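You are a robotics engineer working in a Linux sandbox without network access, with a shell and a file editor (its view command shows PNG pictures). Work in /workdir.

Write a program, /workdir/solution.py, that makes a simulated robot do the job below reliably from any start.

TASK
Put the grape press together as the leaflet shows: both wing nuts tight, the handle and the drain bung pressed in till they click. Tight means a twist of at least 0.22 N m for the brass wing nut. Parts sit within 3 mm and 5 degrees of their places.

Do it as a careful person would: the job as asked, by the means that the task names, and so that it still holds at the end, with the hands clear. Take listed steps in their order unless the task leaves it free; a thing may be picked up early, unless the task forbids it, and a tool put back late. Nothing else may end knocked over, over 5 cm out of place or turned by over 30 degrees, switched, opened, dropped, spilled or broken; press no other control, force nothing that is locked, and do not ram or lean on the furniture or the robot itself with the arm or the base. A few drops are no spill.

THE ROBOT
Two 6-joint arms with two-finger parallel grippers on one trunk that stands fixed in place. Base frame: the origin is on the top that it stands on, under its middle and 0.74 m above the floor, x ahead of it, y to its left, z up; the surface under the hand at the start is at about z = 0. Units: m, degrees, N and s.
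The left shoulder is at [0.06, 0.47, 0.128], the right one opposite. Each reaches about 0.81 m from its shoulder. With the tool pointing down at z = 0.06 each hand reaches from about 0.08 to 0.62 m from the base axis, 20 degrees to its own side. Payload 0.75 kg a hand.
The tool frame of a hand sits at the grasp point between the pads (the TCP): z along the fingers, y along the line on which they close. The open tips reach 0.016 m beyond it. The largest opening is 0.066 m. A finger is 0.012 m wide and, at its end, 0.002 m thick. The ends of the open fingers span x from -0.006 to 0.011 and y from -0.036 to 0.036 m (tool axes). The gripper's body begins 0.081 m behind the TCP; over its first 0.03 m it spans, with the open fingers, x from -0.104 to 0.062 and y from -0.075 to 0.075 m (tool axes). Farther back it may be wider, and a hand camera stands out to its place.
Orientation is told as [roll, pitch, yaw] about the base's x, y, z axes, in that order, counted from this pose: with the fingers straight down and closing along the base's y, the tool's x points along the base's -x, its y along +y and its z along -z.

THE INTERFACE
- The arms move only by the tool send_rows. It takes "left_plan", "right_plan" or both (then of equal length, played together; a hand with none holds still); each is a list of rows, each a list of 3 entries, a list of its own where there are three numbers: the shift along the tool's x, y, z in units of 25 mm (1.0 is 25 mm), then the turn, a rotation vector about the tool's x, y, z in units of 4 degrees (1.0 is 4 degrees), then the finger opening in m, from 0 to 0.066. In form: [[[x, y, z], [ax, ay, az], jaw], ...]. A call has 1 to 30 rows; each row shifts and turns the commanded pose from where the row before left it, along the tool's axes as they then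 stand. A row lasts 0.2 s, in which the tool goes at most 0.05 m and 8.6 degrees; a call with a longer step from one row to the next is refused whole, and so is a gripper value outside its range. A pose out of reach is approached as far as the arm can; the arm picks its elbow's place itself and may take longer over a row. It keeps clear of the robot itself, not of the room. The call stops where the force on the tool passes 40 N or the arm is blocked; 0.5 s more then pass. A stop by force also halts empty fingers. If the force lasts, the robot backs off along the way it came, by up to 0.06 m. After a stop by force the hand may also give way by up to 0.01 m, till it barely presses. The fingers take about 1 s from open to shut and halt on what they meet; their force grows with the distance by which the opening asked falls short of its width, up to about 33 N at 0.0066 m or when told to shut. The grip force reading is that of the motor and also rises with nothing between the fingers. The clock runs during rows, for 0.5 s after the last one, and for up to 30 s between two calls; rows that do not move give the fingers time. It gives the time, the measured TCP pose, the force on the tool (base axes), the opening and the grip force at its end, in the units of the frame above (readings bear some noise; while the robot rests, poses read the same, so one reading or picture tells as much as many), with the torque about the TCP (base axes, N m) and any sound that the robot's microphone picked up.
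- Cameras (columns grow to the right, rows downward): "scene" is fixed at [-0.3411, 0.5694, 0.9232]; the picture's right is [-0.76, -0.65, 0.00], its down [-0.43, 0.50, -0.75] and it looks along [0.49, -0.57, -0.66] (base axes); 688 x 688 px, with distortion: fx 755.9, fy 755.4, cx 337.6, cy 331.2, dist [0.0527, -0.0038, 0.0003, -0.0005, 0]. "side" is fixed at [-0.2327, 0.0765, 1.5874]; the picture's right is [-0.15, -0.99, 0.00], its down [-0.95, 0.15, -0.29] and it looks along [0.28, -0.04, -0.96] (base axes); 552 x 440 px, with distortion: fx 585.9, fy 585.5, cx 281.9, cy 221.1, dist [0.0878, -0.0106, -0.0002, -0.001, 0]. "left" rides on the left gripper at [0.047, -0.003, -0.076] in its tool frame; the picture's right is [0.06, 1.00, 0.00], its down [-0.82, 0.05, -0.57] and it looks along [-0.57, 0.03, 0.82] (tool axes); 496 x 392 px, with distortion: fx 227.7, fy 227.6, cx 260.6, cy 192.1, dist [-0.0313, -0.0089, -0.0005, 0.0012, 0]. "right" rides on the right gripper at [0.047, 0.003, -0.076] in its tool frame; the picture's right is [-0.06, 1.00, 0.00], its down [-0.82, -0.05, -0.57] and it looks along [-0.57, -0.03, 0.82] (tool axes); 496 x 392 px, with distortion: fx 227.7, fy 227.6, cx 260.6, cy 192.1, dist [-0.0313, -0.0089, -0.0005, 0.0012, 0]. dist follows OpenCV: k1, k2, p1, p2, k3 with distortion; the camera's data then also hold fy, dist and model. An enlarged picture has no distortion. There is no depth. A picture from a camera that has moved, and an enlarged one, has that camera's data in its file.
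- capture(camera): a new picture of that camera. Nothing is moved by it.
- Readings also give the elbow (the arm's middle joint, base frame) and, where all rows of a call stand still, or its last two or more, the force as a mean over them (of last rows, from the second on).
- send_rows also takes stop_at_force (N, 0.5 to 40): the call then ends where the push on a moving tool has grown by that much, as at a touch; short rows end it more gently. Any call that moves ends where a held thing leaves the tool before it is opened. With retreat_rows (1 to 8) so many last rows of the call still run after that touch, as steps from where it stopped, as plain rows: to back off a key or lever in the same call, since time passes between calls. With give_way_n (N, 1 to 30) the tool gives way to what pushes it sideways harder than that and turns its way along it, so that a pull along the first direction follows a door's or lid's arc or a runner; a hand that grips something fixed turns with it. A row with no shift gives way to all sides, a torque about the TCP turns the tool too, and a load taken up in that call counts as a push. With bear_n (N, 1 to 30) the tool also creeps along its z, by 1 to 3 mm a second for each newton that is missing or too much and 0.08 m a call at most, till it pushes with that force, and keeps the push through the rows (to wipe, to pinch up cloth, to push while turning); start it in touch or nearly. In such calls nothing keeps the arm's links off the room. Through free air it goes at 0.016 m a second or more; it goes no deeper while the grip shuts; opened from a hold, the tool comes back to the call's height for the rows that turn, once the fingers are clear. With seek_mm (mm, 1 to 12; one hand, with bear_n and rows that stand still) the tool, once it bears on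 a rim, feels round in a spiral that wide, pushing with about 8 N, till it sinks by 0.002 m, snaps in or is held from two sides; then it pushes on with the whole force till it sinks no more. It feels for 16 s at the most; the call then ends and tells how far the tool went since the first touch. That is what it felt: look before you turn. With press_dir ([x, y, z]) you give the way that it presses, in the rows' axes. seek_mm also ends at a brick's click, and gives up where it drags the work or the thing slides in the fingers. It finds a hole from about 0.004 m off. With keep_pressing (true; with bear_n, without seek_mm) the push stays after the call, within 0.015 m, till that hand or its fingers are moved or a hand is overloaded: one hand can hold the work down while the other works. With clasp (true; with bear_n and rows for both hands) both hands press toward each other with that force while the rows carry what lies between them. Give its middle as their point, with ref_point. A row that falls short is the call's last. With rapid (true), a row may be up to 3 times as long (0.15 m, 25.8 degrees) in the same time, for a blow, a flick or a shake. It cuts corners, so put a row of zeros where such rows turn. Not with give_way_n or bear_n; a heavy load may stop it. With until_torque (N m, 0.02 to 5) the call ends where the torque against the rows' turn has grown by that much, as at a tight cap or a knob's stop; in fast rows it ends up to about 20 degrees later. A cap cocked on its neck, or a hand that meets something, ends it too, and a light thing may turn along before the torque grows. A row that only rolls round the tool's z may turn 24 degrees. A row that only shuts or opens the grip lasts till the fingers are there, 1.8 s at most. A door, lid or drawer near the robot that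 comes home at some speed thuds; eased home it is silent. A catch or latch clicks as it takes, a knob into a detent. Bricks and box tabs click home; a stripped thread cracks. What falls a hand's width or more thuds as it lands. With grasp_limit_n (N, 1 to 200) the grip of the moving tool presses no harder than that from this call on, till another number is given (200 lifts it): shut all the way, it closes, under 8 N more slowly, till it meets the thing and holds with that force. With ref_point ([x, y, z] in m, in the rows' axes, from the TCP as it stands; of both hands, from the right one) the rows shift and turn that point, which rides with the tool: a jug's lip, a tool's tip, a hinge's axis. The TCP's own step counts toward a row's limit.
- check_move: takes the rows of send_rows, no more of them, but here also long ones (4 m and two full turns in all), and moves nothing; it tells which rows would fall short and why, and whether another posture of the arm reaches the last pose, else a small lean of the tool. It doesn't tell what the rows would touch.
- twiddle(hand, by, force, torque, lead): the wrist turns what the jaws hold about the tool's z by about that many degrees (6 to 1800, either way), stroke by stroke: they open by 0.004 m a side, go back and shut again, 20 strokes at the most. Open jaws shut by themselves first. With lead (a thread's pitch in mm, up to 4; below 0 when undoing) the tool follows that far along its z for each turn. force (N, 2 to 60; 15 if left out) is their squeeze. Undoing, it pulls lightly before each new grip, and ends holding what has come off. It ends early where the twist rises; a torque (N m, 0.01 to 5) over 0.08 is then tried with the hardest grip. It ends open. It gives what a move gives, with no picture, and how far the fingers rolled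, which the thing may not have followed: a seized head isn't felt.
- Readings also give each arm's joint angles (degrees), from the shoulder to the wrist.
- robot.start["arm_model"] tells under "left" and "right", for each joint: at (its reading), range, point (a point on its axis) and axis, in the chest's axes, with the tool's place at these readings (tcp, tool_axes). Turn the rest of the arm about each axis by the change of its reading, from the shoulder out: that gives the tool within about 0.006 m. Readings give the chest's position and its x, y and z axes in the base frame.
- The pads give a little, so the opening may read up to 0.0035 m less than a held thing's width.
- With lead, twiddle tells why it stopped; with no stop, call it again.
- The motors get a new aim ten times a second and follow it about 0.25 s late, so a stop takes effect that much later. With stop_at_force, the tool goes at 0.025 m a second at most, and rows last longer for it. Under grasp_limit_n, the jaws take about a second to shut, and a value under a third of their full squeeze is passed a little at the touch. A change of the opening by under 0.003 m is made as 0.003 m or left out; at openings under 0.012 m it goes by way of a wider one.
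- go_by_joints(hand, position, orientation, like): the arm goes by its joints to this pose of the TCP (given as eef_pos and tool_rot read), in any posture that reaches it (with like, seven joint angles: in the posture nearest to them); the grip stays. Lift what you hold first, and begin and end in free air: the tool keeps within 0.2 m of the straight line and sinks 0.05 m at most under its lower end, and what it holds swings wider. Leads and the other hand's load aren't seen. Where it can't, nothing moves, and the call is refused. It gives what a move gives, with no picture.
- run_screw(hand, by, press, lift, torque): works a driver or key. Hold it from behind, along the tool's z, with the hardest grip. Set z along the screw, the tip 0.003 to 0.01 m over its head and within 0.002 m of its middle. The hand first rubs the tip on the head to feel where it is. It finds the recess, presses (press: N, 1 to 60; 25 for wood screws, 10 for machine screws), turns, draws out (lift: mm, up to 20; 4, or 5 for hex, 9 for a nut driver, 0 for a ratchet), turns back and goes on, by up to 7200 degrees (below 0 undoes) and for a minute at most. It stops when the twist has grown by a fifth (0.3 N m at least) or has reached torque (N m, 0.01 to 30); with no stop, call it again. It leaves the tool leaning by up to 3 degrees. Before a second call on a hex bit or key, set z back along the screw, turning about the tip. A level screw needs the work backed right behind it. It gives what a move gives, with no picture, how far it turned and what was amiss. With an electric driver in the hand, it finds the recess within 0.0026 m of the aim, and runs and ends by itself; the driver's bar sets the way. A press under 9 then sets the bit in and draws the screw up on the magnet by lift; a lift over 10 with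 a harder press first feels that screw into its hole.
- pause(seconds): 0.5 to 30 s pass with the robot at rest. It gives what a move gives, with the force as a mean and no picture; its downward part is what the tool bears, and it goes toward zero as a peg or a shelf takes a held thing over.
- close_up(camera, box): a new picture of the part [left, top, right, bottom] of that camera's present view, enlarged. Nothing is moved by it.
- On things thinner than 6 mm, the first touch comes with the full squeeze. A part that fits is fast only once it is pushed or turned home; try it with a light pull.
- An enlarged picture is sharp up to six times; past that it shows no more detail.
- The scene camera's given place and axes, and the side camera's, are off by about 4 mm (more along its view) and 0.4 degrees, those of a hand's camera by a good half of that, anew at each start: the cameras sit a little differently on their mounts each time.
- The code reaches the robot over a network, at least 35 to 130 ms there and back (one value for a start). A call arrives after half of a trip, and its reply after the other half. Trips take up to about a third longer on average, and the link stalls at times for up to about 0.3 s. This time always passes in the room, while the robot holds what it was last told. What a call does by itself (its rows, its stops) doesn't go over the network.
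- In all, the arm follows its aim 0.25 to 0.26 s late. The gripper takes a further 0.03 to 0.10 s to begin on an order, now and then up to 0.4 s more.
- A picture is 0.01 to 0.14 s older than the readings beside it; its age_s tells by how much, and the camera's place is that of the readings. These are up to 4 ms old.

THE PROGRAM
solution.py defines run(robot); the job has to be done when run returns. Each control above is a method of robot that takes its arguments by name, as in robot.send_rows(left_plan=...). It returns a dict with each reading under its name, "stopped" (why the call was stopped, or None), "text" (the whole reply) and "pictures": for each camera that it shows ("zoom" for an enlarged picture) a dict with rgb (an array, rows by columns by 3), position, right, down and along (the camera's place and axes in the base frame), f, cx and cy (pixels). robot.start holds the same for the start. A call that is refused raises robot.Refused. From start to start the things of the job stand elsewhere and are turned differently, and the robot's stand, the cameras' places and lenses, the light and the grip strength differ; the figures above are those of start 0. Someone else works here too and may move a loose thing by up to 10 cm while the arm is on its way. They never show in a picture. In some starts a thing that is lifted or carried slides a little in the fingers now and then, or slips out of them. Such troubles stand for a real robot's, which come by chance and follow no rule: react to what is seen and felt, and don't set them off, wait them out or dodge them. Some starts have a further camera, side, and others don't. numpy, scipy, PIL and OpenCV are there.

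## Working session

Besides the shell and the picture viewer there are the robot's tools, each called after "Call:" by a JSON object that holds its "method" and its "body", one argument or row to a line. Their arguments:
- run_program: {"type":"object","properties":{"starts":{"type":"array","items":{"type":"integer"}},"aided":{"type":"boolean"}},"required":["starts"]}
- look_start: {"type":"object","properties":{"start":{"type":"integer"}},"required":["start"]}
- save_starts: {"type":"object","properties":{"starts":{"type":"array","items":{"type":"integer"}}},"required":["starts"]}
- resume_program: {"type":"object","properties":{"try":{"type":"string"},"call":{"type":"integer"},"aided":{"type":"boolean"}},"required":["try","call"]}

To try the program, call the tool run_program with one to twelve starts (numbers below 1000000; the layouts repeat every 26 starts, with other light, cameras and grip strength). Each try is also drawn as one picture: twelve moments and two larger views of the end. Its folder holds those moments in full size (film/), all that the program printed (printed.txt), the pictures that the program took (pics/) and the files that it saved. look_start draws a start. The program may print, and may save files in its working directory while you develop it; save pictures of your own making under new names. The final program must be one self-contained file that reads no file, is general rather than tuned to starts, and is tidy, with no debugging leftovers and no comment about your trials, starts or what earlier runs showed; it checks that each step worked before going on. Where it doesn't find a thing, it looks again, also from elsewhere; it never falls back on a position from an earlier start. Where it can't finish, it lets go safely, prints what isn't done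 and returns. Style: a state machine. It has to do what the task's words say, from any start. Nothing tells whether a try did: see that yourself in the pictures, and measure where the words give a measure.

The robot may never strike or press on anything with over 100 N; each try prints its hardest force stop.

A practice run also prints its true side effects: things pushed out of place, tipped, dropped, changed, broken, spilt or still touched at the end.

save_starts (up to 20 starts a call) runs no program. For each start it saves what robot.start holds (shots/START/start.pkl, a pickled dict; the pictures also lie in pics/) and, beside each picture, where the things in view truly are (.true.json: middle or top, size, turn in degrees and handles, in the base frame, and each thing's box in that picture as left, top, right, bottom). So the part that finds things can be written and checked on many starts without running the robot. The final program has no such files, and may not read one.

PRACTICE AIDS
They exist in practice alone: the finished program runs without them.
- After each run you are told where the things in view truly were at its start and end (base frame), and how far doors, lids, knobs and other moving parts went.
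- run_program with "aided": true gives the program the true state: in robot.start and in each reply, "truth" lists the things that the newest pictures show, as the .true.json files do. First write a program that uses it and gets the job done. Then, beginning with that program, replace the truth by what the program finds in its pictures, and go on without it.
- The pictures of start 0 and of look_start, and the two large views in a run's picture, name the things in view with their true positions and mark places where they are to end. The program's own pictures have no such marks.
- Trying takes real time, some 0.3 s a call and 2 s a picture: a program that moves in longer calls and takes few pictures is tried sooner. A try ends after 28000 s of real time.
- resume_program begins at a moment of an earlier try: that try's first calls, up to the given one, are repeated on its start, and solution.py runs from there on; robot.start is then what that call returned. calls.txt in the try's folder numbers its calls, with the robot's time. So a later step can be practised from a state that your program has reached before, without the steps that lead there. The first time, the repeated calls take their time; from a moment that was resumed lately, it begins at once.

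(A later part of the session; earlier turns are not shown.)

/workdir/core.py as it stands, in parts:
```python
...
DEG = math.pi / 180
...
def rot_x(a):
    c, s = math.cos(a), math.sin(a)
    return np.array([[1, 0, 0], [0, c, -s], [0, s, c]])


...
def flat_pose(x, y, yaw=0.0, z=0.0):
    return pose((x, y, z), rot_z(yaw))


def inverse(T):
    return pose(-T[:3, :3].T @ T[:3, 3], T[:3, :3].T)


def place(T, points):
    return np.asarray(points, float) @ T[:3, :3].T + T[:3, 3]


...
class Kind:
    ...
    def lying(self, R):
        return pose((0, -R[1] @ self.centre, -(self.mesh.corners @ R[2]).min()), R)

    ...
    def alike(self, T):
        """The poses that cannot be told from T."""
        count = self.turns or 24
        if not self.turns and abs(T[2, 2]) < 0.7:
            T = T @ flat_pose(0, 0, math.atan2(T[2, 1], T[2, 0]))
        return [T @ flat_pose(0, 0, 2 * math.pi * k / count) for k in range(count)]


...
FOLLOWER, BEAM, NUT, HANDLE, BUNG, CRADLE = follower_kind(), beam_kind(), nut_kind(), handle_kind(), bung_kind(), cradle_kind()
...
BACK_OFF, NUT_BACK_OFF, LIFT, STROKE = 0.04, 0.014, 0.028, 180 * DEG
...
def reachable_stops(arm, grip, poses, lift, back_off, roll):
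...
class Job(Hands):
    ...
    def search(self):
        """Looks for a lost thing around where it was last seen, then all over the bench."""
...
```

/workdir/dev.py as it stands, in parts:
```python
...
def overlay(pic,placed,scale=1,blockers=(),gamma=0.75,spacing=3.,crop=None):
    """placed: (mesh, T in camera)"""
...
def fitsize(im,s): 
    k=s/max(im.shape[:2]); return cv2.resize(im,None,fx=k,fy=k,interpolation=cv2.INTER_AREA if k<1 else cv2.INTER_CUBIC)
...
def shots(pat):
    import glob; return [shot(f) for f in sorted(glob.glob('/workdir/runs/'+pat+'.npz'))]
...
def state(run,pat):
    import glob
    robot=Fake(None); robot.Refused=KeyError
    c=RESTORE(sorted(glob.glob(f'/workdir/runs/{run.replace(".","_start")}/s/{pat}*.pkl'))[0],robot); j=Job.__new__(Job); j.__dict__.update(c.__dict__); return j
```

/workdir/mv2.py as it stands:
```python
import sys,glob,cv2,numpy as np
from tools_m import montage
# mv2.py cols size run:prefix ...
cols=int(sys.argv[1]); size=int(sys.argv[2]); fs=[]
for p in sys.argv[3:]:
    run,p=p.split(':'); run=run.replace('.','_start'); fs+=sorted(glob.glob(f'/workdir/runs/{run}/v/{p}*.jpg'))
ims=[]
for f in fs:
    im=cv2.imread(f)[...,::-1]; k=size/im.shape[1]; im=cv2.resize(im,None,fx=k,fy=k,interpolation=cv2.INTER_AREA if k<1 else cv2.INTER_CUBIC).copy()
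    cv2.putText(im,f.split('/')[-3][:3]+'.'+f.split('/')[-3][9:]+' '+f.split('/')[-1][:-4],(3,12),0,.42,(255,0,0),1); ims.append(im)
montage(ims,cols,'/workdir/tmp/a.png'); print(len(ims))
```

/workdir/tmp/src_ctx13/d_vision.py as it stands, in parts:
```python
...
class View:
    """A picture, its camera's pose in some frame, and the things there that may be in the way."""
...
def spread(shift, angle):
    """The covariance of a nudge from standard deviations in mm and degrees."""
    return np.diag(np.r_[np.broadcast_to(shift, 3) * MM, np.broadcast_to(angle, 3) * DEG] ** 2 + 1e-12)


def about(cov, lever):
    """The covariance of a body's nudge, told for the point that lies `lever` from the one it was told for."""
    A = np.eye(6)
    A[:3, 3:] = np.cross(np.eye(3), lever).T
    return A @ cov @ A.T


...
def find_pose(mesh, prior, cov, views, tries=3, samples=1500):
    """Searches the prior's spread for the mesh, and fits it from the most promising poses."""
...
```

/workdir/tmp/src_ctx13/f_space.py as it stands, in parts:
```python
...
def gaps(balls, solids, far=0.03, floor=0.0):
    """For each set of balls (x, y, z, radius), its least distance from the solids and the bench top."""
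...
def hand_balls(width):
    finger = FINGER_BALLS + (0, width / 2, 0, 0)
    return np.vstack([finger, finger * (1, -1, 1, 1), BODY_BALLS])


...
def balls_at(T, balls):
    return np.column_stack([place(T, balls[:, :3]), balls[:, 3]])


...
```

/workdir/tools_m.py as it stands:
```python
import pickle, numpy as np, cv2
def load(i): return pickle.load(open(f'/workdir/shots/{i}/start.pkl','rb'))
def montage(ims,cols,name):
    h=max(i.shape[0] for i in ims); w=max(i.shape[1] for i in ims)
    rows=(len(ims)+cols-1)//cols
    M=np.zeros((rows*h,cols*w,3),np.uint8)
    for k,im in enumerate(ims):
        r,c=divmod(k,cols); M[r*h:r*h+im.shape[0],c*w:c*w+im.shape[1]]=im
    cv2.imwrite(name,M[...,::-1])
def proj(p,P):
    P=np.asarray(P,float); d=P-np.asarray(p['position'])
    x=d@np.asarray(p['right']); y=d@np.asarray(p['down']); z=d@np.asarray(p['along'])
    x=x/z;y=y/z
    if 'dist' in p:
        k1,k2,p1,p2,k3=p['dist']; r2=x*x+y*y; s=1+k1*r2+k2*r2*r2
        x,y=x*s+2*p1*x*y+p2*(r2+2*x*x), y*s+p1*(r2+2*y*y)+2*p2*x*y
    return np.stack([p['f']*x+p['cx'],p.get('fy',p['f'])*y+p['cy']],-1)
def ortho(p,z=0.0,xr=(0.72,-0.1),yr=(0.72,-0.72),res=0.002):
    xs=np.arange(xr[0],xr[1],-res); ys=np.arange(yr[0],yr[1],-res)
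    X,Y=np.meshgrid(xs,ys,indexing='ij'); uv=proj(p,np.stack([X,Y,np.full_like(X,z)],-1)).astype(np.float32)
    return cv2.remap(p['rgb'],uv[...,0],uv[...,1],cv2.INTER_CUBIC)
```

```bash
cd /workdir; for s in 15 17 19 22; do echo "== $s"; grep -E 'DROP|search (wing|handle|beam|stave|bung|foll|eared)|SKIP|!!.*left the' runs/050_start$s/log.txt | grep -v SETBACK | sed -e 's/array//g' -e 's/np.float[0-9]*//g' -e 's/  */ /g' | awk '{k=$3" "$4; n[k]++; if($3=="DROP"){delete n}; if(n[k]<=1)print}' | cut -c1-230; done
```

```text
== 15
78 168 DROP beam 0 [0.43 0.1 0.09]
99 193 search beam [(0.71, ([0.43, 0.1 , 0.05]), ([-0., -0., 1.])), (0.66, ([0.42, 0.1 , 0.06]), ([-0., -0., 1.])), (0.43, ([0.43, 0.09, 0.02]), ([0.91, 0.42, 0. ]))] near [0.43 0.1 0.09]
133 273 DROP stave 2 [ 0.1 -0.09 0.16]
155 299 search stave [(0.73, ([ 0.06, -0.14, 0.01]), ([-0.57, -0.82, 0. ])), (0.51, ([ 0.06, -0.14, 0.01]), ([-0.57, -0.82, 0. ]))] near [ 0.1 -0.09 0.16]
192 366 DROP eared hoop 0 [0.4 0.18 0.1 ]
213 390 search eared hoop [(0.6, ([0.4 , 0.11, 0.01]), ([-0., 0., 1.]))] near [0.4 0.18 0.1 ]
284 508 DROP follower 1 [ 0.5 -0.43 0.19]
306 533 search follower [(0.75, ([ 0.47, -0.42, 0.03]), ([-0., -0., 1.]))] near [ 0.5 -0.43 0.19]
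354 633 !! send_rows stopped in row 5 (right hand): the held thing left the tool; cmd=meas [] [87.5, 85.2] 
377 665 search beam [(0.7, ([0.17, 0. , 0.05]), ([-0., 0., 1.])), (0.64, ([0.17, 0. , 0.06]), ([-0., 0., 1.])), (0.49, ([0.17, 0. , 0.02]), ([ 0.7 , -0.71, 0. ])), (0.42, ([0.22, 0.05, 0.05]), ([-0., 0., 1.]))] near [ 0.17 -0. 0.2
411 732 DROP wing nut 1 [ 0.34 -0.49 0.1 ]
433 759 search wing nut [(0.59, ([ 0.37, -0.46, 0.01]), ([ 0.63, 0.56, -0.54])), (0.45, ([ 0.37, -0.46, 0.01]), ([-0., -0., 1.]))] near [ 0.34 -0.49 0.1 ]
615 1031 SKIP left wing nut
625 1051 DROP wing nut 0 [ 0.1 -0.24 0.1 ]
648 1078 search wing nut [(0.58, ([ 0.11, -0.3 , 0.01]), ([-0.08, -0.84, -0.54])), (0.41, ([ 0.11, -0.3 , 0.01]), ([-0., 0., 1.]))] near [ 0.1 -0.24 0.1 ]
765 1235 SKIP right wing nut
778 1262 DROP handle 2 [0.33 0.48 0.09]
799 1286 search handle [(0.64, ([0.51, 0.33, 0.01]), ([ 0., -0., -1.])), (0.6, ([0.51, 0.33, 0.01]), ([-0.92, 0.38, 0. ])), (0.56, ([0.51, 0.33, 0.02]), ([-0., -0., 1.]))] near [0.33 0.48 0.09]
912 1428 SKIP handle
923 1452 DROP bung 0 [ 0.41 -0.37 0.09]
945 1476 search bung [(0.72, ([ 0.44, -0.36, 0.01]), ([0.94, 0.35, 0. ])), (0.63, ([ 0.44, -0.36, 0.02]), ([0., 0., 1.])), (0.56, ([ 0.44, -0.36, 0.01]), ([-0., -0., -1.]))] near [ 0.41 -0.37 0.09]
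== 17
79 180 DROP stave 0 [0.22 0.27 0.16]
100 203 search stave [(0.6, ([0.2 , 0.25, 0.01]), ([0.84, 0.54, 0. ])), (0.47, ([0.2 , 0.24, 0.01]), ([0.84, 0.55, 0. ])), (0.45, ([0.21, 0.29, 0.06]), ([ 0., -0., 1.])), (0.43, ([0.23, 0.27, 0.01]), ([0.84, 0.54, 0. ])), (0.37, (
133 265 DROP eared hoop 0 [0.39 0.3 0.11]
155 290 search eared hoop [(0.65, ([0.39, 0.23, 0.01]), ([-0., 0., 1.]))] near [0.39 0.3 0.11]
213 395 DROP follower 0 [ 0.44 -0.29 0.19]
235 421 search follower [(0.71, ([ 0.51, -0.29, 0.03]), ([-0., 0., 1.])), (0.3, ([ 0.51, -0.3 , 0.04]), ([ 0.88, -0.15, -0.45]))] near [ 0.44 -0.29 0.19]
272 488 DROP beam 0 [0.5 0.39 0.13]
293 513 search beam [(0.75, ([0.58, 0.42, 0.02]), ([0.95, 0.33, 0. ])), (0.5, ([0.57, 0.42, 0.05]), ([0., 0., 1.])), (0.47, ([0.57, 0.42, 0.06]), ([-0., 0., 1.]))] near [0.5 0.39 0.13]
397 664 SKIP beam
409 694 DROP wing nut 7 [ 0.18 -0.08 0.1 ]
431 726 search wing nut [(0.54, ([ 0.16, -0.05, 0.01]), ([ 0.17, 0.82, -0.54])), (0.47, ([ 0.16, -0.05, 0.01]), ([-0., -0., 1.]))] near [ 0.18 -0.08 0.1 ]
611 1038 SKIP left wing nut
622 1060 DROP wing nut 0 [ 0.36 -0.39 0.1 ]
644 1086 search wing nut [(0.56, ([ 0.34, -0.33, 0.01]), ([-0.22, 0.81, -0.54])), (0.43, ([ 0.34, -0.33, 0.01]), ([ 0., -0., 1.]))] near [ 0.36 -0.39 0.1 ]
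843 1411 SKIP right wing nut
856 1439 DROP handle 0 [0.42 0.5 0.1 ]
877 1461 search handle [(0.71, ([0.48, 0.52, 0.01]), ([-0.31, 0.95, -0. ])), (0.58, ([0.48, 0.52, 0.01]), ([ 0., 0., -1.])), (0.57, ([0.48, 0.52, 0.02]), ([0., 0., 1.]))] near [0.42 0.5 0.1 ]
890 1486 !! send_rows stopped in row 7 (left hand): the held thing left the tool; cmd=meas [] [92.9, 87.8] 
1123 1846 SKIP handle
1134 1876 DROP bung 0 [ 0.3 -0.36 0.09]
1156 1902 search bung [(0.67, ([ 0.25, -0.36, 0.01]), ([-0.88, 0.48, -0. ])), (0.52, ([ 0.25, -0.36, 0.01]), ([ 0., -0., -1.])), (0.52, ([ 0.25, -0.36, 0.02]), ([-0., -0., 1.]))] near [ 0.3 -0.37 0.09]
== 19
80 180 DROP stave 0 [0.15 0.28 0.28]
102 206 search stave [(0.57, ([0.13, 0.22, 0.06]), ([-0., 0., 1.])), (0.52, ([0.12, 0.25, 0.06]), ([ 0., -0., 1.]))] near [0.15 0.28 0.28]
144 276 search eared hoop [(0.58, ([0.41, 0.31, 0.01]), ([-0., 0., 1.]))] near [0.42 0.25 0.01]
159 301 DROP beam 0 [0.49 0.42 0.09]
180 324 search beam [(0.75, ([0.47, 0.42, 0.05]), ([ 0., -0., 1.])), (0.67, ([0.47, 0.42, 0.06]), ([ 0., -0., 1.])), (0.52, ([0.48, 0.43, 0.02]), ([ 0.07, -1. , -0. ])), (0.43, ([0.54, 0.42, 0.05]), ([-0., -0., 1.])), (0.4, ([0.54
210 376 DROP eared hoop 0 [0.42 0.4 0.1 ]
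231 398 search eared hoop [(0.65, ([0.42, 0.31, 0.01]), ([-0., 0., 1.]))] near [0.42 0.4 0.1 ]
269 464 !! send_rows stopped in row 7 (right hand): the held thing left the tool; cmd=meas [] [88.2, 135.0] 
292 488 search follower [(0.7, ([ 0.33, -0.34, 0.03]), ([ 0., -0., 1.]))] near [ 0.33 -0.34 0.11]
306 520 DROP follower 0 [ 0.33 -0.34 0.19]
328 545 search follower [(0.7, ([ 0.31, -0.31, 0.03]), ([-0., -0., 1.]))] near [ 0.33 -0.34 0.19]
391 669 DROP wing nut 0 [0.42 0.01 0.1 ]
413 701 search wing nut [(0.55, ([0.42, 0.05, 0.01]), ([ 0.43, 0.72, -0.54])), (0.45, ([0.42, 0.05, 0.01]), ([-0., -0., 1.]))] near [0.42 0.01 0.1 ]
591 1007 SKIP left wing nut
604 1030 DROP wing nut 3 [ 0.13 -0.3 0.1 ]
626 1055 search wing nut [(0.43, ([ 0.07, -0.29, 0.01]), ([-0.56, 0.62, -0.54])), (0.41, ([ 0.07, -0.29, 0.01]), ([-0., -0., 1.]))] near [ 0.13 -0.3 0.1 ]
824 1389 SKIP right wing nut
836 1414 DROP handle 0 [0.43 0.55 0.09]
857 1438 search handle [(0.72, ([0.52, 0.6 , 0.01]), ([ 0., 0., -1.])), (0.66, ([0.52, 0.6 , 0.01]), ([-1. , 0.09, 0. ])), (0.6, ([0.51, 0.6 , 0.02]), ([-0., -0., 1.]))] near [0.43 0.55 0.09]
969 1590 SKIP handle
991 1646 search bung [(0.19, ([ 0.07, -0.29, 0.01]), ([0.55, 0.83, 0. ])), (0.18, ([ 0.09, -0.3 , 0.01]), ([-0., -0., -1.])), (0.15, ([ 0.08, -0.3 , 0.02]), ([-0., -0., 1.]))] near [ 0.23 -0.36 0.01]
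1068 1895 DROP bung 1 [-0.08 -0.34 0.09]
1091 1927 search bung [(0.71, ([-0.02, -0.35, 0.01]), ([0.33, 0.95, 0. ])), (0.53, ([-0.02, -0.35, 0.02]), ([-0., 0., 1.])), (0.53, ([-0.02, -0.35, 0.01]), ([ 0., -0., -1.]))] near [-0.08 -0.34 0.09]
== 22
81 178 DROP beam 0 [0.43 0.23 0.09]
102 203 search beam [(0.54, ([0.47, 0.22, 0.02]), ([ 0.96, -0.28, 0. ])), (0.42, ([0.47, 0.23, 0.05]), ([-0., 0., 1.])), (0.39, ([0.47, 0.23, 0.06]), ([-0., 0., 1.])), (0.34, ([0.49, 0.3 , 0.02]), ([ 0.96, -0.29, 0. ]))] near [0.4
116 238 DROP stave 0 [0.31 0.36 0.17]
137 264 search stave [(0.75, ([0.32, 0.31, 0.01]), ([0.15, 0.99, 0. ])), (0.55, ([0.32, 0.31, 0.01]), ([0.15, 0.99, 0. ])), (0.47, ([0.32, 0.36, 0.06]), ([0., 0., 1.])), (0.39, ([0.31, 0.32, 0.06]), ([-0., -0., 1.]))] near [0.31 0
210 733 SKIP eared hoop
222 765 DROP follower 0 [ 0.5 -0.34 0.19]
244 793 search follower [(0.62, ([ 0.62, -0.35, 0.03]), ([-0., 0., 1.])), (0.38, ([ 0.61, -0.36, 0.04]), ([ 0.54, -0.71, -0.45])), (0.25, ([ 0.6 , -0.32, 0.04]), ([-0.01, 0.89, -0.45]))] near [ 0.5 -0.34 0.19]
307 906 search beam [(0.61, ([0.47, 0.22, 0.02]), ([ 0.96, -0.28, -0. ])), (0.44, ([0.47, 0.22, 0.05]), ([-0., 0., 1.])), (0.41, ([0.47, 0.22, 0.06]), ([-0., 0., 1.])), (0.37, ([0.49, 0.29, 0.02]), ([-0.96, 0.29, 0. ]))] near [0.4
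419 1057 SKIP beam
430 1082 DROP wing nut 1 [ 0.09 -0.27 0.1 ]
452 1108 search wing nut [(0.5, ([ 0.07, -0.32, 0.01]), ([ 0., -0., 1.])), (0.45, ([ 0.07, -0.32, 0.01]), ([ 0.8 , -0.24, -0.54]))] near [ 0.09 -0.27 0.1 ]
632 1438 SKIP left wing nut
654 1480 DROP wing nut 1 [ 0.15 -0.22 0.1 ]
678 1512 search wing nut [(0.45, ([ 0.19, -0.23, 0.01]), ([ 0.41, -0.73, -0.54])), (0.4, ([ 0.06, -0.32, 0.01]), ([ 0., -0., 1.])), (0.35, ([ 0.19, -0.23, 0.01]), ([-0., 0., 1.]))] near [ 0.15 -0.22 0.09]
856 1818 SKIP right wing nut
869 1844 DROP handle 0 [0.44 0.39 0.09]
890 1868 search handle [(0.71, ([0.4 , 0.36, 0.01]), ([ 0., -0., -1.])), (0.65, ([0.4 , 0.36, 0.01]), ([-0.99, -0.11, 0. ])), (0.63, ([0.39, 0.36, 0.02]), ([-0., -0., 1.]))] near [0.44 0.39 0.09]
1002 2008 SKIP handle
1014 2053 DROP bung 3 [ 0.16 -0.16 0.09]
1037 2083 search bung [(0.7, ([ 0.08, -0.1 , 0.01]), ([ 0.77, -0.63, -0. ])), (0.62, ([ 0.08, -0.1 , 0.02]), ([-0., -0., 1.])), (0.61, ([ 0.08, -0.1 , 0.01]), ([ 0., 0., -1.])), (0.49, ([ 0.21, -0.22, 0.01]), ([ 0., 0., -1.]))] ne
```

```bash
cd /workdir && for x in "15 433" "15 648" "17 431" "17 644" "19 413" "19 626" "22 452" "22 678"; do set -- $x; grep -v '^  ' runs/050_start$1/log.txt | awk -v n=$2 '$1>n && $1<n+25 && $3=="refit"' | head -2 | cut -c1-120; done; ls runs/050_start15/v | sed -n '1,200p' | grep -E '^04[34]|^06[45]'
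```

```text
435 761 refit wing nut [2.8 0.7 -0.4|-1.4 1.7 0.5] 0.33 163 0.35 0.34 0.26 0.25 0.23 0.18 0.20 0.22 0.22 0.24 0.19 0.21 
438 766 refit wing nut [3.6 -5.0 1.1|0.4 0.1 -16.3] 0.24 190 0.26 0.22 0.21 0.21 0.21 0.23 0.22 0.23 0.26
650 1082 refit wing nut [1.9 1.7 -2.4|0.3 -0.3 -4.0] 0.36 215 0.51 0.33 0.28 0.27 0.20 0.21 0.17 0.22 0.24 0.22 0.23 0.2
672 1110 refit wing nut [1.6 2.5 -1.4|-3.5 0.8 -2.8] 0.38 214 0.51 0.50 0.29 0.27 0.21 0.18 0.21 0.20 0.25 0.24 0.24 0.1
433 730 refit wing nut [-0.5 3.1 -1.1|0.3 0.5 -2.8] 0.32 175 0.33 0.33 0.28 0.28 0.28 0.24 0.25 0.24 0.23 0.22 0.21 0.19
436 738 refit wing nut [4.1 2.1 0.1|0.9 -0.5 10.8] 0.22 193 0.23 0.21 0.17 0.18 0.22 0.22 0.22 0.23 0.25
646 1089 refit wing nut [3.4 -3.4 -1.4|1.3 1.0 -11.8] 0.30 171 0.30 0.26 0.22 0.23 0.23 0.23 0.22 0.19 0.19 0.24 0.23 0.
649 1095 refit wing nut [14.4 4.2 0.7|0.3 -0.7 7.0] 0.25 153 0.25 0.27 0.23 0.25 0.19 0.21 0.22 0.25 0.25
415 704 refit wing nut [-1.7 -2.1 -1.5|-0.2 0.5 -4.2] 0.23 182 0.29 0.21 0.23 0.23 0.22 0.17 0.18 0.17 0.19 0.19 0.19 0.
418 712 refit wing nut [-0.6 -2.4 -0.7|-0.2 -1.1 -8.5] 0.15 152 0.15 0.15 0.16 0.15 0.13 0.13 0.14 0.15 0.15
628 1059 refit wing nut [-2.9 6.2 -3.3|0.9 -0.6 2.1] 0.26 195 0.26 0.28 0.15 0.25 0.21 0.21 0.20 0.20 0.17 0.17 0.17 0.1
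631 1066 refit wing nut [0.4 -0.1 -1.6|-1.4 0.3 -2.0] 0.20 220 0.21 0.19 0.20 0.18 0.22 0.25 0.23 0.24 0.22
454 1113 refit wing nut [-1.9 2.9 3.7|-0.5 0.1 8.9] 0.22 215 0.32 0.31 0.30 0.25 0.23 0.23 0.23 0.26 0.26
457 1121 refit wing nut [10.5 -1.6 2.9|-1.7 0.2 -172.6] 0.17 204 0.16 0.17 0.14 0.11 0.14 0.14 0.14 0.18 0.14 0.20 0.18 
680 1515 refit wing nut [3.8 6.4 -3.3|-0.3 -0.4 -13.9] 0.38 149 0.40 0.38 0.24 0.22 0.25 0.20 0.31 0.36 0.27 0.26 0.20 0
683 1523 refit wing nut [-1.4 4.0 2.4|0.4 0.4 -5.6] 0.20 223 0.26 0.30 0.29 0.27 0.25 0.23 0.26 0.25 0.26
0435_refit_wing_nut.jpg
0435_refit_wing_nut.npz
0438_refit_wing_nut.jpg
0438_refit_wing_nut.npz
0441_refit_wing_nut.jpg
0441_refit_wing_nut.npz
0444_refit_wing_nut.jpg
0444_refit_wing_nut.npz
0650_refit_wing_nut.jpg
0650_refit_wing_nut.npz
0655_snap_recover0.jpg
0655_snap_recover1.jpg
```

```bash
cd /workdir && ./py mv2.py 4 380 050.15:0435 050.15:0650 050.17:0433 050.17:0646 050.19:0415 050.19:0628 050.22:0454 050.22:0680
```

```text
8
```

View /workdir/tmp/a.png

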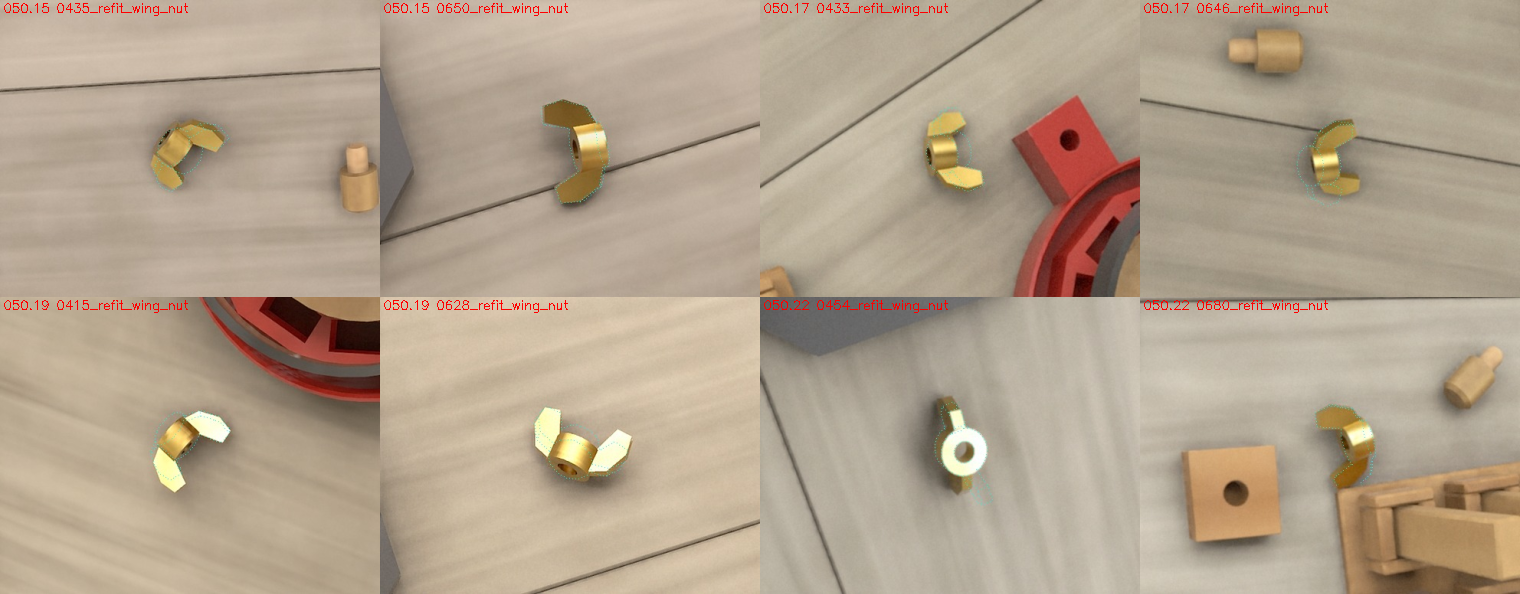

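```bash
cd /workdir && sed -n 1,95p src/d_vision.py && cat > tmp/t2.py <<'E'
from dev import *
ims=[]
for pat in ['15/v/0435','15/v/0650','17/v/0433','17/v/0646','19/v/0415','19/v/0628','22/v/0454','22/v/0680']:
    p,Ts=shots('050_start'+pat+'*')[0]; v=View(p,p.camera); c=place(Ts[0],NUT.centre); res=[]
    for ang in (90,107,123,180):
        for yaw in range(0,360,20):
            T=flat_pose(c[0],c[1],yaw*DEG)@NUT.lying(rot_x(ang*DEG))
            cov=about(spread((5,5,1),(8,8,8)),T[:3,3]-place(T,NUT.centre))
            f=find_pose(NUT.mesh,T,cov,[v],1,600); res.append((f.share,ang,f))
    s,ang,f=max(res,key=lambda r:r[0])
    print(pat,'%.2f'%s,ang,f.count,'pitch %.0f roll %.0f'%(np.degrees(np.arccos(f.T[2,2])),np.degrees(np.arcsin(f.T[2,0]))),'low %.1f'%(place(f.T,NUT.mesh.corners)[:,2].min()*1e3))
    ims.append(fitsize(overlay(p,[(NUT.mesh,inverse(p.camera)@f.T)],scale=2,crop=30),300))
montage(ims,4,'/workdir/tmp/a.png')
E
./py tmp/t2.py
```

```text
# ---------------------------------------------------------------- pictures

class Picture:
    """A picture with its lens and the pose of its camera."""

    def __init__(self, data, camera=None, white=None):
        self.rgb = np.ascontiguousarray(data["rgb"])
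        self.size = np.array(self.rgb.shape[1::-1])
        self.f = np.array([data["f"], data.get("fy", data["f"])])
        self.centre = np.array([data["cx"], data["cy"]])
        self.dist = np.array(data["dist"], float) if "dist" in data else None
        if camera is None:
            axes = np.stack([data["right"], data["down"], data["along"]], 1)
            camera = pose(data["position"], Rotation.from_matrix(axes).as_matrix())
        self.camera = camera
        self.arm = self.reading = self.width = None
        self.log = np.log(cv2.GaussianBlur(self.rgb.astype(np.float32), (0, 0), 0.7) + 12.0)
        self.white = self._table_colour() if white is None else white
        self.log -= self.white
        self._grain, self._likeness = {}, {}

    def _table_colour(self):
        """The bench top's colour, which stands for the light and the camera's cast."""
        log = self.log[::4, ::4].reshape(-1, 3)
        log = log[log[:, 1] > math.log(70)]
        chroma = log[:, :2] - log[:, 1:]
        cast, level = np.array([0.125, 0.175]), math.log(110)
        for radius in (0.09, 0.06, 0.04):
            near = np.abs(chroma - cast).max(1) < radius
            if near.sum() > 300:
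                cast, level = np.median(chroma[near], 0), np.median(log[near, 1])
        return np.float32([level + cast[0], level, level - cast[1]])

    def grain(self, blur):
        """Per pixel the direction of the edges near it, as a doubled angle weighted by their strength."""
        if blur not in self._grain:
            grey = self.log.mean(2, keepdims=True)
            mixed = np.concatenate([grey, 2 * (self.log - grey)], 2)
            gx, gy = (cv2.Sobel(mixed, cv2.CV_32F, *d, scale=0.25) for d in ((1, 0), (0, 1)))
            xx, yy, xy = (gx * gx).sum(2), (gy * gy).sum(2), (gx * gy).sum(2)
            field = np.stack([xx - yy, 2 * xy], 2) / (xx + yy + 0.12 ** 2)[..., None]
            self._grain[blur] = cv2.GaussianBlur(field, (0, 0), blur) * np.float32(max(1.0, 0.6 * blur))
        return self._grain[blur]

    def likeness(self, material):
        if material not in self._likeness:
            self._likeness[material] = np.float32(likeness(self.log, material))
        return self._likeness[material]

    def pixels(self, points):
        """Where points, given in the camera's axes, show."""
        xy = points[..., :2] / np.maximum(points[..., 2:], 1e-3)
        if self.dist is not None:
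            k1, k2, p1, p2 = self.dist[:4]
            x, y = xy[..., 0], xy[..., 1]
            r2 = np.minimum(x * x + y * y, 2.5)
            s = 1 + k1 * r2 + k2 * r2 * r2
            xy = np.stack([x * s + 2 * p1 * x * y + p2 * (r2 + 2 * x * x),
                           y * s + p1 * (r2 + 2 * y * y) + 2 * p2 * x * y], -1)
        return xy * self.f + self.centre

    def project(self, points):
        return self.pixels(place(inverse(self.camera), points))

    def inside(self, uv, border=0.0):
        return np.all((uv >= border) & (uv <= self.size - 1 - border), axis=-1)


def triangles_in_view(placed):
    """The faces of (mesh, pose in the camera) pairs that look at the camera."""
    found = [np.zeros((0, 3, 3))]
    for mesh, T in placed:
        tri = place(T, mesh.corners)[mesh.faces]
        facing = np.einsum("ij,ij->i", np.cross(tri[:, 1] - tri[:, 0], tri[:, 2] - tri[:, 0]), tri[:, 0]) < 0
        found.append(tri[facing & (tri[:, :, 2].max(1) > 0.005)])
    return np.concatenate(found)


def hidden(points, tri, gap=0.5 * MM):
    """Which points lie behind one of the triangles; all in the camera's axes."""
    out = np.zeros(len(points), bool)
    if not len(points) or not len(tri):
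        return out
    uv = (points[:, :2] / points[:, 2:]).astype(np.float32)
    flat = (tri[:, :, :2] / np.maximum(tri[:, :, 2:], 1e-5)).astype(np.float32)
    lo, hi = flat.min(1), flat.max(1)
    near = np.all((lo <= uv.max(0)) & (hi >= uv.min(0)), axis=1)
    tri, lo, hi = tri[near], lo[near], hi[near]
    i, j = np.nonzero((uv[:, :1] >= lo[:, 0]) & (uv[:, :1] <= hi[:, 0]) & (uv[:, 1:] >= lo[:, 1]) & (uv[:, 1:] <= hi[:, 1]))
    sides = np.cross(tri, np.roll(tri, -1, axis=1))
    w = np.einsum("ijk,ik->ij", sides[j], points[i])
    volume = np.einsum("ij,ij->i", sides[:, 0], tri[:, 2])
    within = np.all(w <= 0, axis=1)
    i, reach = i[within], volume[j[within]] / np.minimum(w[within].sum(1), -1e-30)
15/v/0435 0.80 90 171 pitch 90 roll 19 low 0.2
15/v/0650 0.64 107 139 pitch 102 roll -14 low -0.4
17/v/0433 0.76 90 173 pitch 89 roll -19 low -0.3
17/v/0646 0.67 107 175 pitch 88 roll 19 low -0.2
19/v/0415 0.56 107 119 pitch 103 roll -14 low 0.7
19/v/0628 0.63 107 216 pitch 90 roll -19 low 1.4
22/v/0454 0.51 180 179 pitch 178 roll -1 low 0.1
22/v/0680 0.57 90 202 pitch 91 roll -18 low -0.9
```

View /workdir/tmp/a.png

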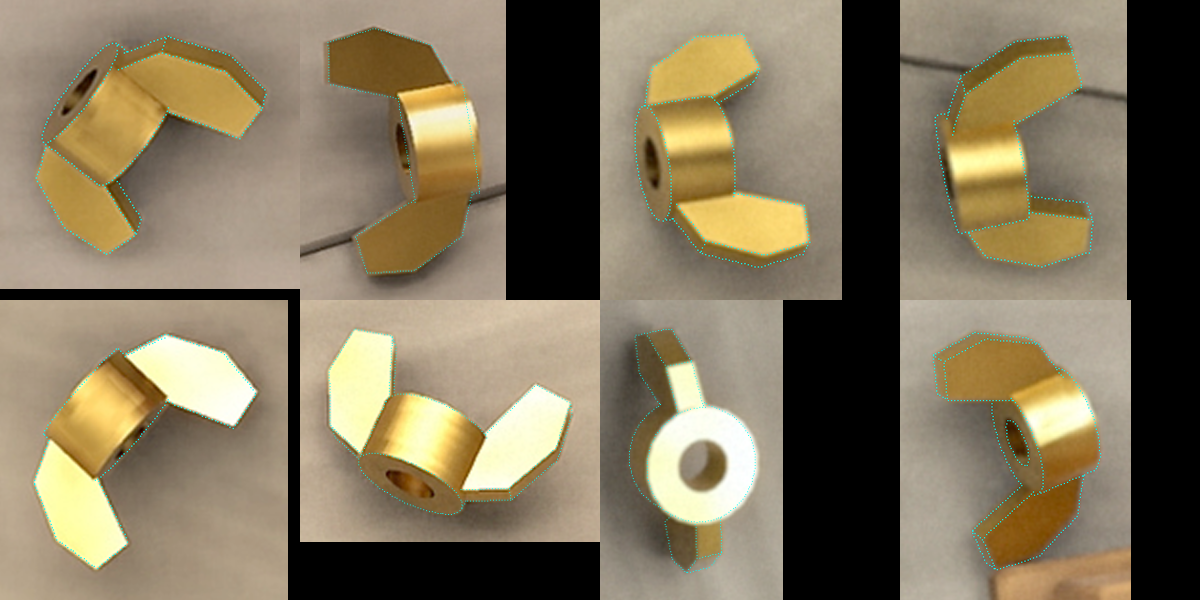

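```bash
cd /workdir && ls runs/050_start15/s runs/050_start22/s | tr '\n' ' '; cat > tmp/t3.py <<'E'
from dev import *
for run,pat,kind in [('050.15','0912',HANDLE),('050.22','1002',HANDLE),('050.19','0969',HANDLE)]:
    import glob
    fs=sorted(glob.glob(f'/workdir/runs/{run.replace(".","_start")}/s/*search.pkl')); f=[x for x in fs if x.split('/')[-1][:4]<pat][-1]
    c=state(run,f.split('/')[-1][:4]); t=c.lost[0][0]; print(run,t.kind.name,t.centre,t.T[:3,2])
    for arm in c.arms[:1]:
        for gi in (9,14,19,24):
            g=kind.grips[gi]
            for T in kind.alike(t.T):
                tool=T@g.T
                print(gi,'low %.1f'%(1e3*gaps([balls_at(tool,hand_balls(g.opening))],[],floor=-0.005)[0]),[round(s.cost,1) for s in reachable_stops(arm,g,[T],LIFT,BACK_OFF,0)],end=' | ')
            print()
E
./py tmp/t3.py; sed -n 1,75p src/f_space.py; grep -v '^  ' runs/050_start19/log.txt | awk '$1>=1020 && $1<=1068' | cut -c1-200 | head -30
```

```text
runs/050_start15/s: 0067_found.pkl 0099_search.pkl 0155_search.pkl 0213_search.pkl 0306_search.pkl 0377_search.pkl 0433_search.pkl 0474_search.pkl 0499_search.pkl 0539_search.pkl 0565_search.pkl 0605_search.pkl 0615_skip.pkl 0648_search.pkl 0670_search.pkl 0692_search.pkl 0714_search.pkl 0736_search.pkl 0758_search.pkl 0765_skip.pkl 0799_search.pkl 0820_search.pkl 0841_search.pkl 0862_search.pkl 0883_search.pkl 0905_search.pkl 0912_skip.pkl 0945_search.pkl  runs/050_start22/s: 0069_found.pkl 0102_search.pkl 0137_search.pkl 0210_skip.pkl 0244_search.pkl 0307_search.pkl 0328_search.pkl 0349_search.pkl 0370_search.pkl 0391_search.pkl 0412_search.pkl 0419_skip.pkl 0452_search.pkl 0492_search.pkl 0517_search.pkl 0557_search.pkl 0582_search.pkl 0622_search.pkl 0632_skip.pkl 0678_search.pkl 0721_search.pkl 0750_search.pkl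 0778_search.pkl 0809_search.pkl 0837_search.pkl 0856_skip.pkl 0890_search.pkl 0911_search.pkl 0932_search.pkl 0953_search.pkl 0974_search.pkl 0995_search.pkl 1002_skip.pkl 1037_search.pkl 050.15 handle [0.51 0.33 0.01] [ 0.01 -0.   -1.  ]
9 low -0.3 [] | 9 low -0.6 [1.1] | 
14 low -0.3 [] | 14 low -0.6 [1.1] | 
19 low -0.4 [] | 19 low -0.5 [0.8, 4.2] | 
24 low -0.4 [] | 24 low -0.5 [0.7, 3.8] | 
050.22 handle [0.4  0.36 0.01] [ 0.03 -0.   -1.  ]
9 low 2.1 [1.5] | 9 low 2.4 [0.0] | 
14 low 2.1 [0.1] | 14 low 2.3 [0.0] | 
19 low 1.8 [0.9] | 19 low 2.7 [0.0] | 
24 low 1.8 [2.1] | 24 low 2.7 [0.0] | 
050.19 handle [0.52 0.6  0.01] [ 0.01  0.01 -1.  ]
9 low -0.6 [] | 9 low -1.3 [0.4, 2.3] | 
14 low -0.6 [] | 14 low -1.3 [0.4, 2.4] | 
19 low -1.1 [4.2] | 19 low -0.8 [0.0, 2.0] | 
24 low -1.1 [3.7] | 24 low -0.8 [0.0, 2.0] | 

# ---------------------------------------------------------------- clearance and paths

def gaps(balls, solids, far=0.03, floor=0.0):
    """For each set of balls (x, y, z, radius), its least distance from the solids and the bench top."""
    balls = np.asarray(balls)
    least = np.minimum((balls[..., 2] - balls[..., 3]).min(1) - floor, far)
    if not solids:
        return least
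    low = balls[..., 2] - balls[..., 3] < max(s.high[2] for s in solids) + far
    owner, balls = np.nonzero(low)[0], balls[low]
    if not len(balls):
        return least
    centres, radii = balls[:, :3], balls[:, 3]
    lows, highs = centres - radii[:, None] - far, centres + radii[:, None] + far
    all_low, all_high = lows.min(0), highs.max(0)
    for solid in solids:
        if np.all(solid.low < all_high) and np.all(solid.high > all_low):
            near = np.flatnonzero(np.all((lows < solid.high) & (highs > solid.low), axis=1))
            if len(near):
                np.minimum.at(least, owner[near], solid.distance(centres[near]) - radii[near])
    return least


def finger_balls():
    sections = np.array(FINGER_SECTIONS, float)[::-1]
    balls = []
    for z in np.r_[np.arange(16, -25, -3.0), np.arange(-27, -82, -6.0)]:
        x0, x1, y0, y1 = (np.interp(z, sections[:, 0], sections[:, k]) for k in range(1, 5))
        xs = np.linspace(x0, x1, 2 + int((x1 - x0) / 11))
        balls += [(x, y, z, (16 - z) / 40) for x in xs for y in (y0, y1)]
        balls += [(x, (y0 + y1) / 2, z, (16 - z) / 40) for x in (x0, x1) if y1 - y0 > 10]
    return np.array(balls) * MM


FINGER_BALLS = finger_balls()
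BODY_BALLS = np.array([(x, y, -92, 14) for x in (-7, 10) for y in np.linspace(-65, 65, 9)]
                      + [(-82, y, z, 25) for y in (-6, 6) for z in (-112, -122)]
                      + [(-50, 0, -126, 18), (48, 0, -87, 16), (30, 0, -95, 14), (0, -25, -112, 20), (0, 25, -112, 20)]
                      + [(0, 0, z, 36) for z in (-128, -152, -176, -200)]) * MM


def hand_balls(width):
    finger = FINGER_BALLS + (0, width / 2, 0, 0)
    return np.vstack([finger, finger * (1, -1, 1, 1), BODY_BALLS])


OPEN_HAND = hand_balls(OPEN)


def balls_at(T, balls):
    return np.column_stack([place(T, balls[:, :3]), balls[:, 3]])


def arm_balls(arm, q, balls):
    """The balls that ride with the tool, and those of the forearm."""
    T, points, _ = arm.chain(q)
    forearm = np.column_stack([np.linspace(points[2], points[3], 9)[:-1], np.full(8, 0.036)])
    return np.vstack([balls_at(T, balls), forearm])


def path_gaps(arm, path, balls, solids, far=0.03):
    return gaps([arm_balls(arm, q, balls) for q in path], solids, far)


def arched(arm, start, goal, height):
    """The joint line between two postures, with the wrist lifted by a height between its ends."""
    reach = norm(arm.forward(start)[:3, 3] - arm.forward(goal)[:3, 3]) + 2 * height
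    count = max(3, math.ceil(max(reach / 0.018, np.abs(goal - start).max() / (5 * DEG))))
    path = []
    for s in np.linspace(0, 1, count + 1):
        lift = height * min(1.0, 6 * s * (1 - s)) if height else 0.0
        eased = s if not height else s * s * (3 - 2 * s)
        q = start + eased * (goal - start)
        if lift:
1025 1698 search bung [(0.61, array([0.51, 0.56, 0.01]), array([-0.08, -1.  , -0.  ])), (0.56, array([0.52, 0.63, 0.01]), array([-0.17, -0.99,  0.  ])), (0.47, array([0.5 , 0.55, 0.02]), array([-0., -
1027 1702 refit bung [-6.3 1.2 0.1|-1.0 -0.0 10.4] 0.27 124 0.33 0.29 0.22 0.12 0.17 0.15 0.17 0.21 0.24 0.28 0.19 0.25 0.12 0.19 0.19 0.18 0.25 0.34
1030 1709 refit bung [-11.6 -32.3 0.5|-0.1 0.1 174.2] 0.26 129 0.23 0.24 0.23 0.14 0.13 0.20 0.21 0.18 0.25 0.24 0.26 0.24 0.15 0.17 0.12 0.14 0.12 0.25
1033 1716 refit bung [4.5 -0.9 -0.2|0.2 0.2 11.6] 0.21 121 0.21
1036 1723 refit bung [-2.7 0.9 2.5|-0.1 0.3 10.9] 0.28 148 0.28 0.28 0.25 0.20 0.41 0.43 0.42 0.24 0.16 0.26 0.27 0.26 0.71 0.71 0.71 0.71 0.71 0.26
1037 1728 share [('l', 0, 99)]
1037 1728 == relay bung right grip 35 1.89 [-0.09 -0.31  0.01] [0.09 0.02 0.01]
1038 1762 ?? send_rows ["right hand out of reach, approached as far as the arm can: row 21 (row 21: the arm would meet the robot's body; short by 0.011 m and 1.0 degrees)"]
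1039 1763 SETBACK take bung out of reach ['dropping', 'grasp', 'move']
1043 1766 snap recover right [-0.11 -0.34  0.1 ] w 55.60
1043 1766 share [('l', 0, 99)]
1043 1766 == relay bung right grip 37 2.89 [-0.09 -0.31  0.01] [0.09 0.02 0.01]
1044 1798 ?? send_rows ["right hand out of reach, approached as far as the arm can: row 4 (row 4: the arm would meet the robot's body; short by 0.007 m and 0.0 degrees)"]
1045 1799 SETBACK take bung out of reach ['dropping', 'grasp', 'move']
1049 1802 snap recover right [-0.12 -0.35  0.1 ] w 55.60
1049 1802 share [('l', 0, 99)]
1049 1802 == relay bung right grip 36 3.89 [-0.09 -0.31  0.01] [0.09 0.02 0.01]
1051 1834 refit bung [-3.2 -2.4 -1.3|0.1 0.1 0.7] 0.83 326
1053 1837 ?? send_rows ["right hand out of reach, approached as far as the arm can: row 4 (row 4: the arm would meet the robot's body; short by 0.01 m and 0.0 degrees)"]
1054 1838 SETBACK take bung out of reach ['dropping', 'grasp', 'line']
1058 1841 snap recover right [-0.12 -0.35  0.08] w 55.60
1058 1841 share [('l', 0, 99)]
1058 1841 == relay bung right grip 11 4.92 [-0.09 -0.32  0.01] [0.09 0.05 0.01]
1061 1881 refit bung [0.9 1.2 0.4|-0.4 -0.3 -0.7] 0.83 305
1062 1883 at [-0.8 0.3 0.5|0.3 0.3 -0.2] q [ 136.37  -14.87  150.04    0.02   44.43 -157.51]
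1064 1886 shut [-0.6 -0.2 -0.3|-0.0 0.2 -0.2] 16.40 32.60
1068 1895 DROP bung 1 [-0.08 -0.34  0.09]
1068 1895 SETBACK take bung the held thing left the tool ['dropping']
```

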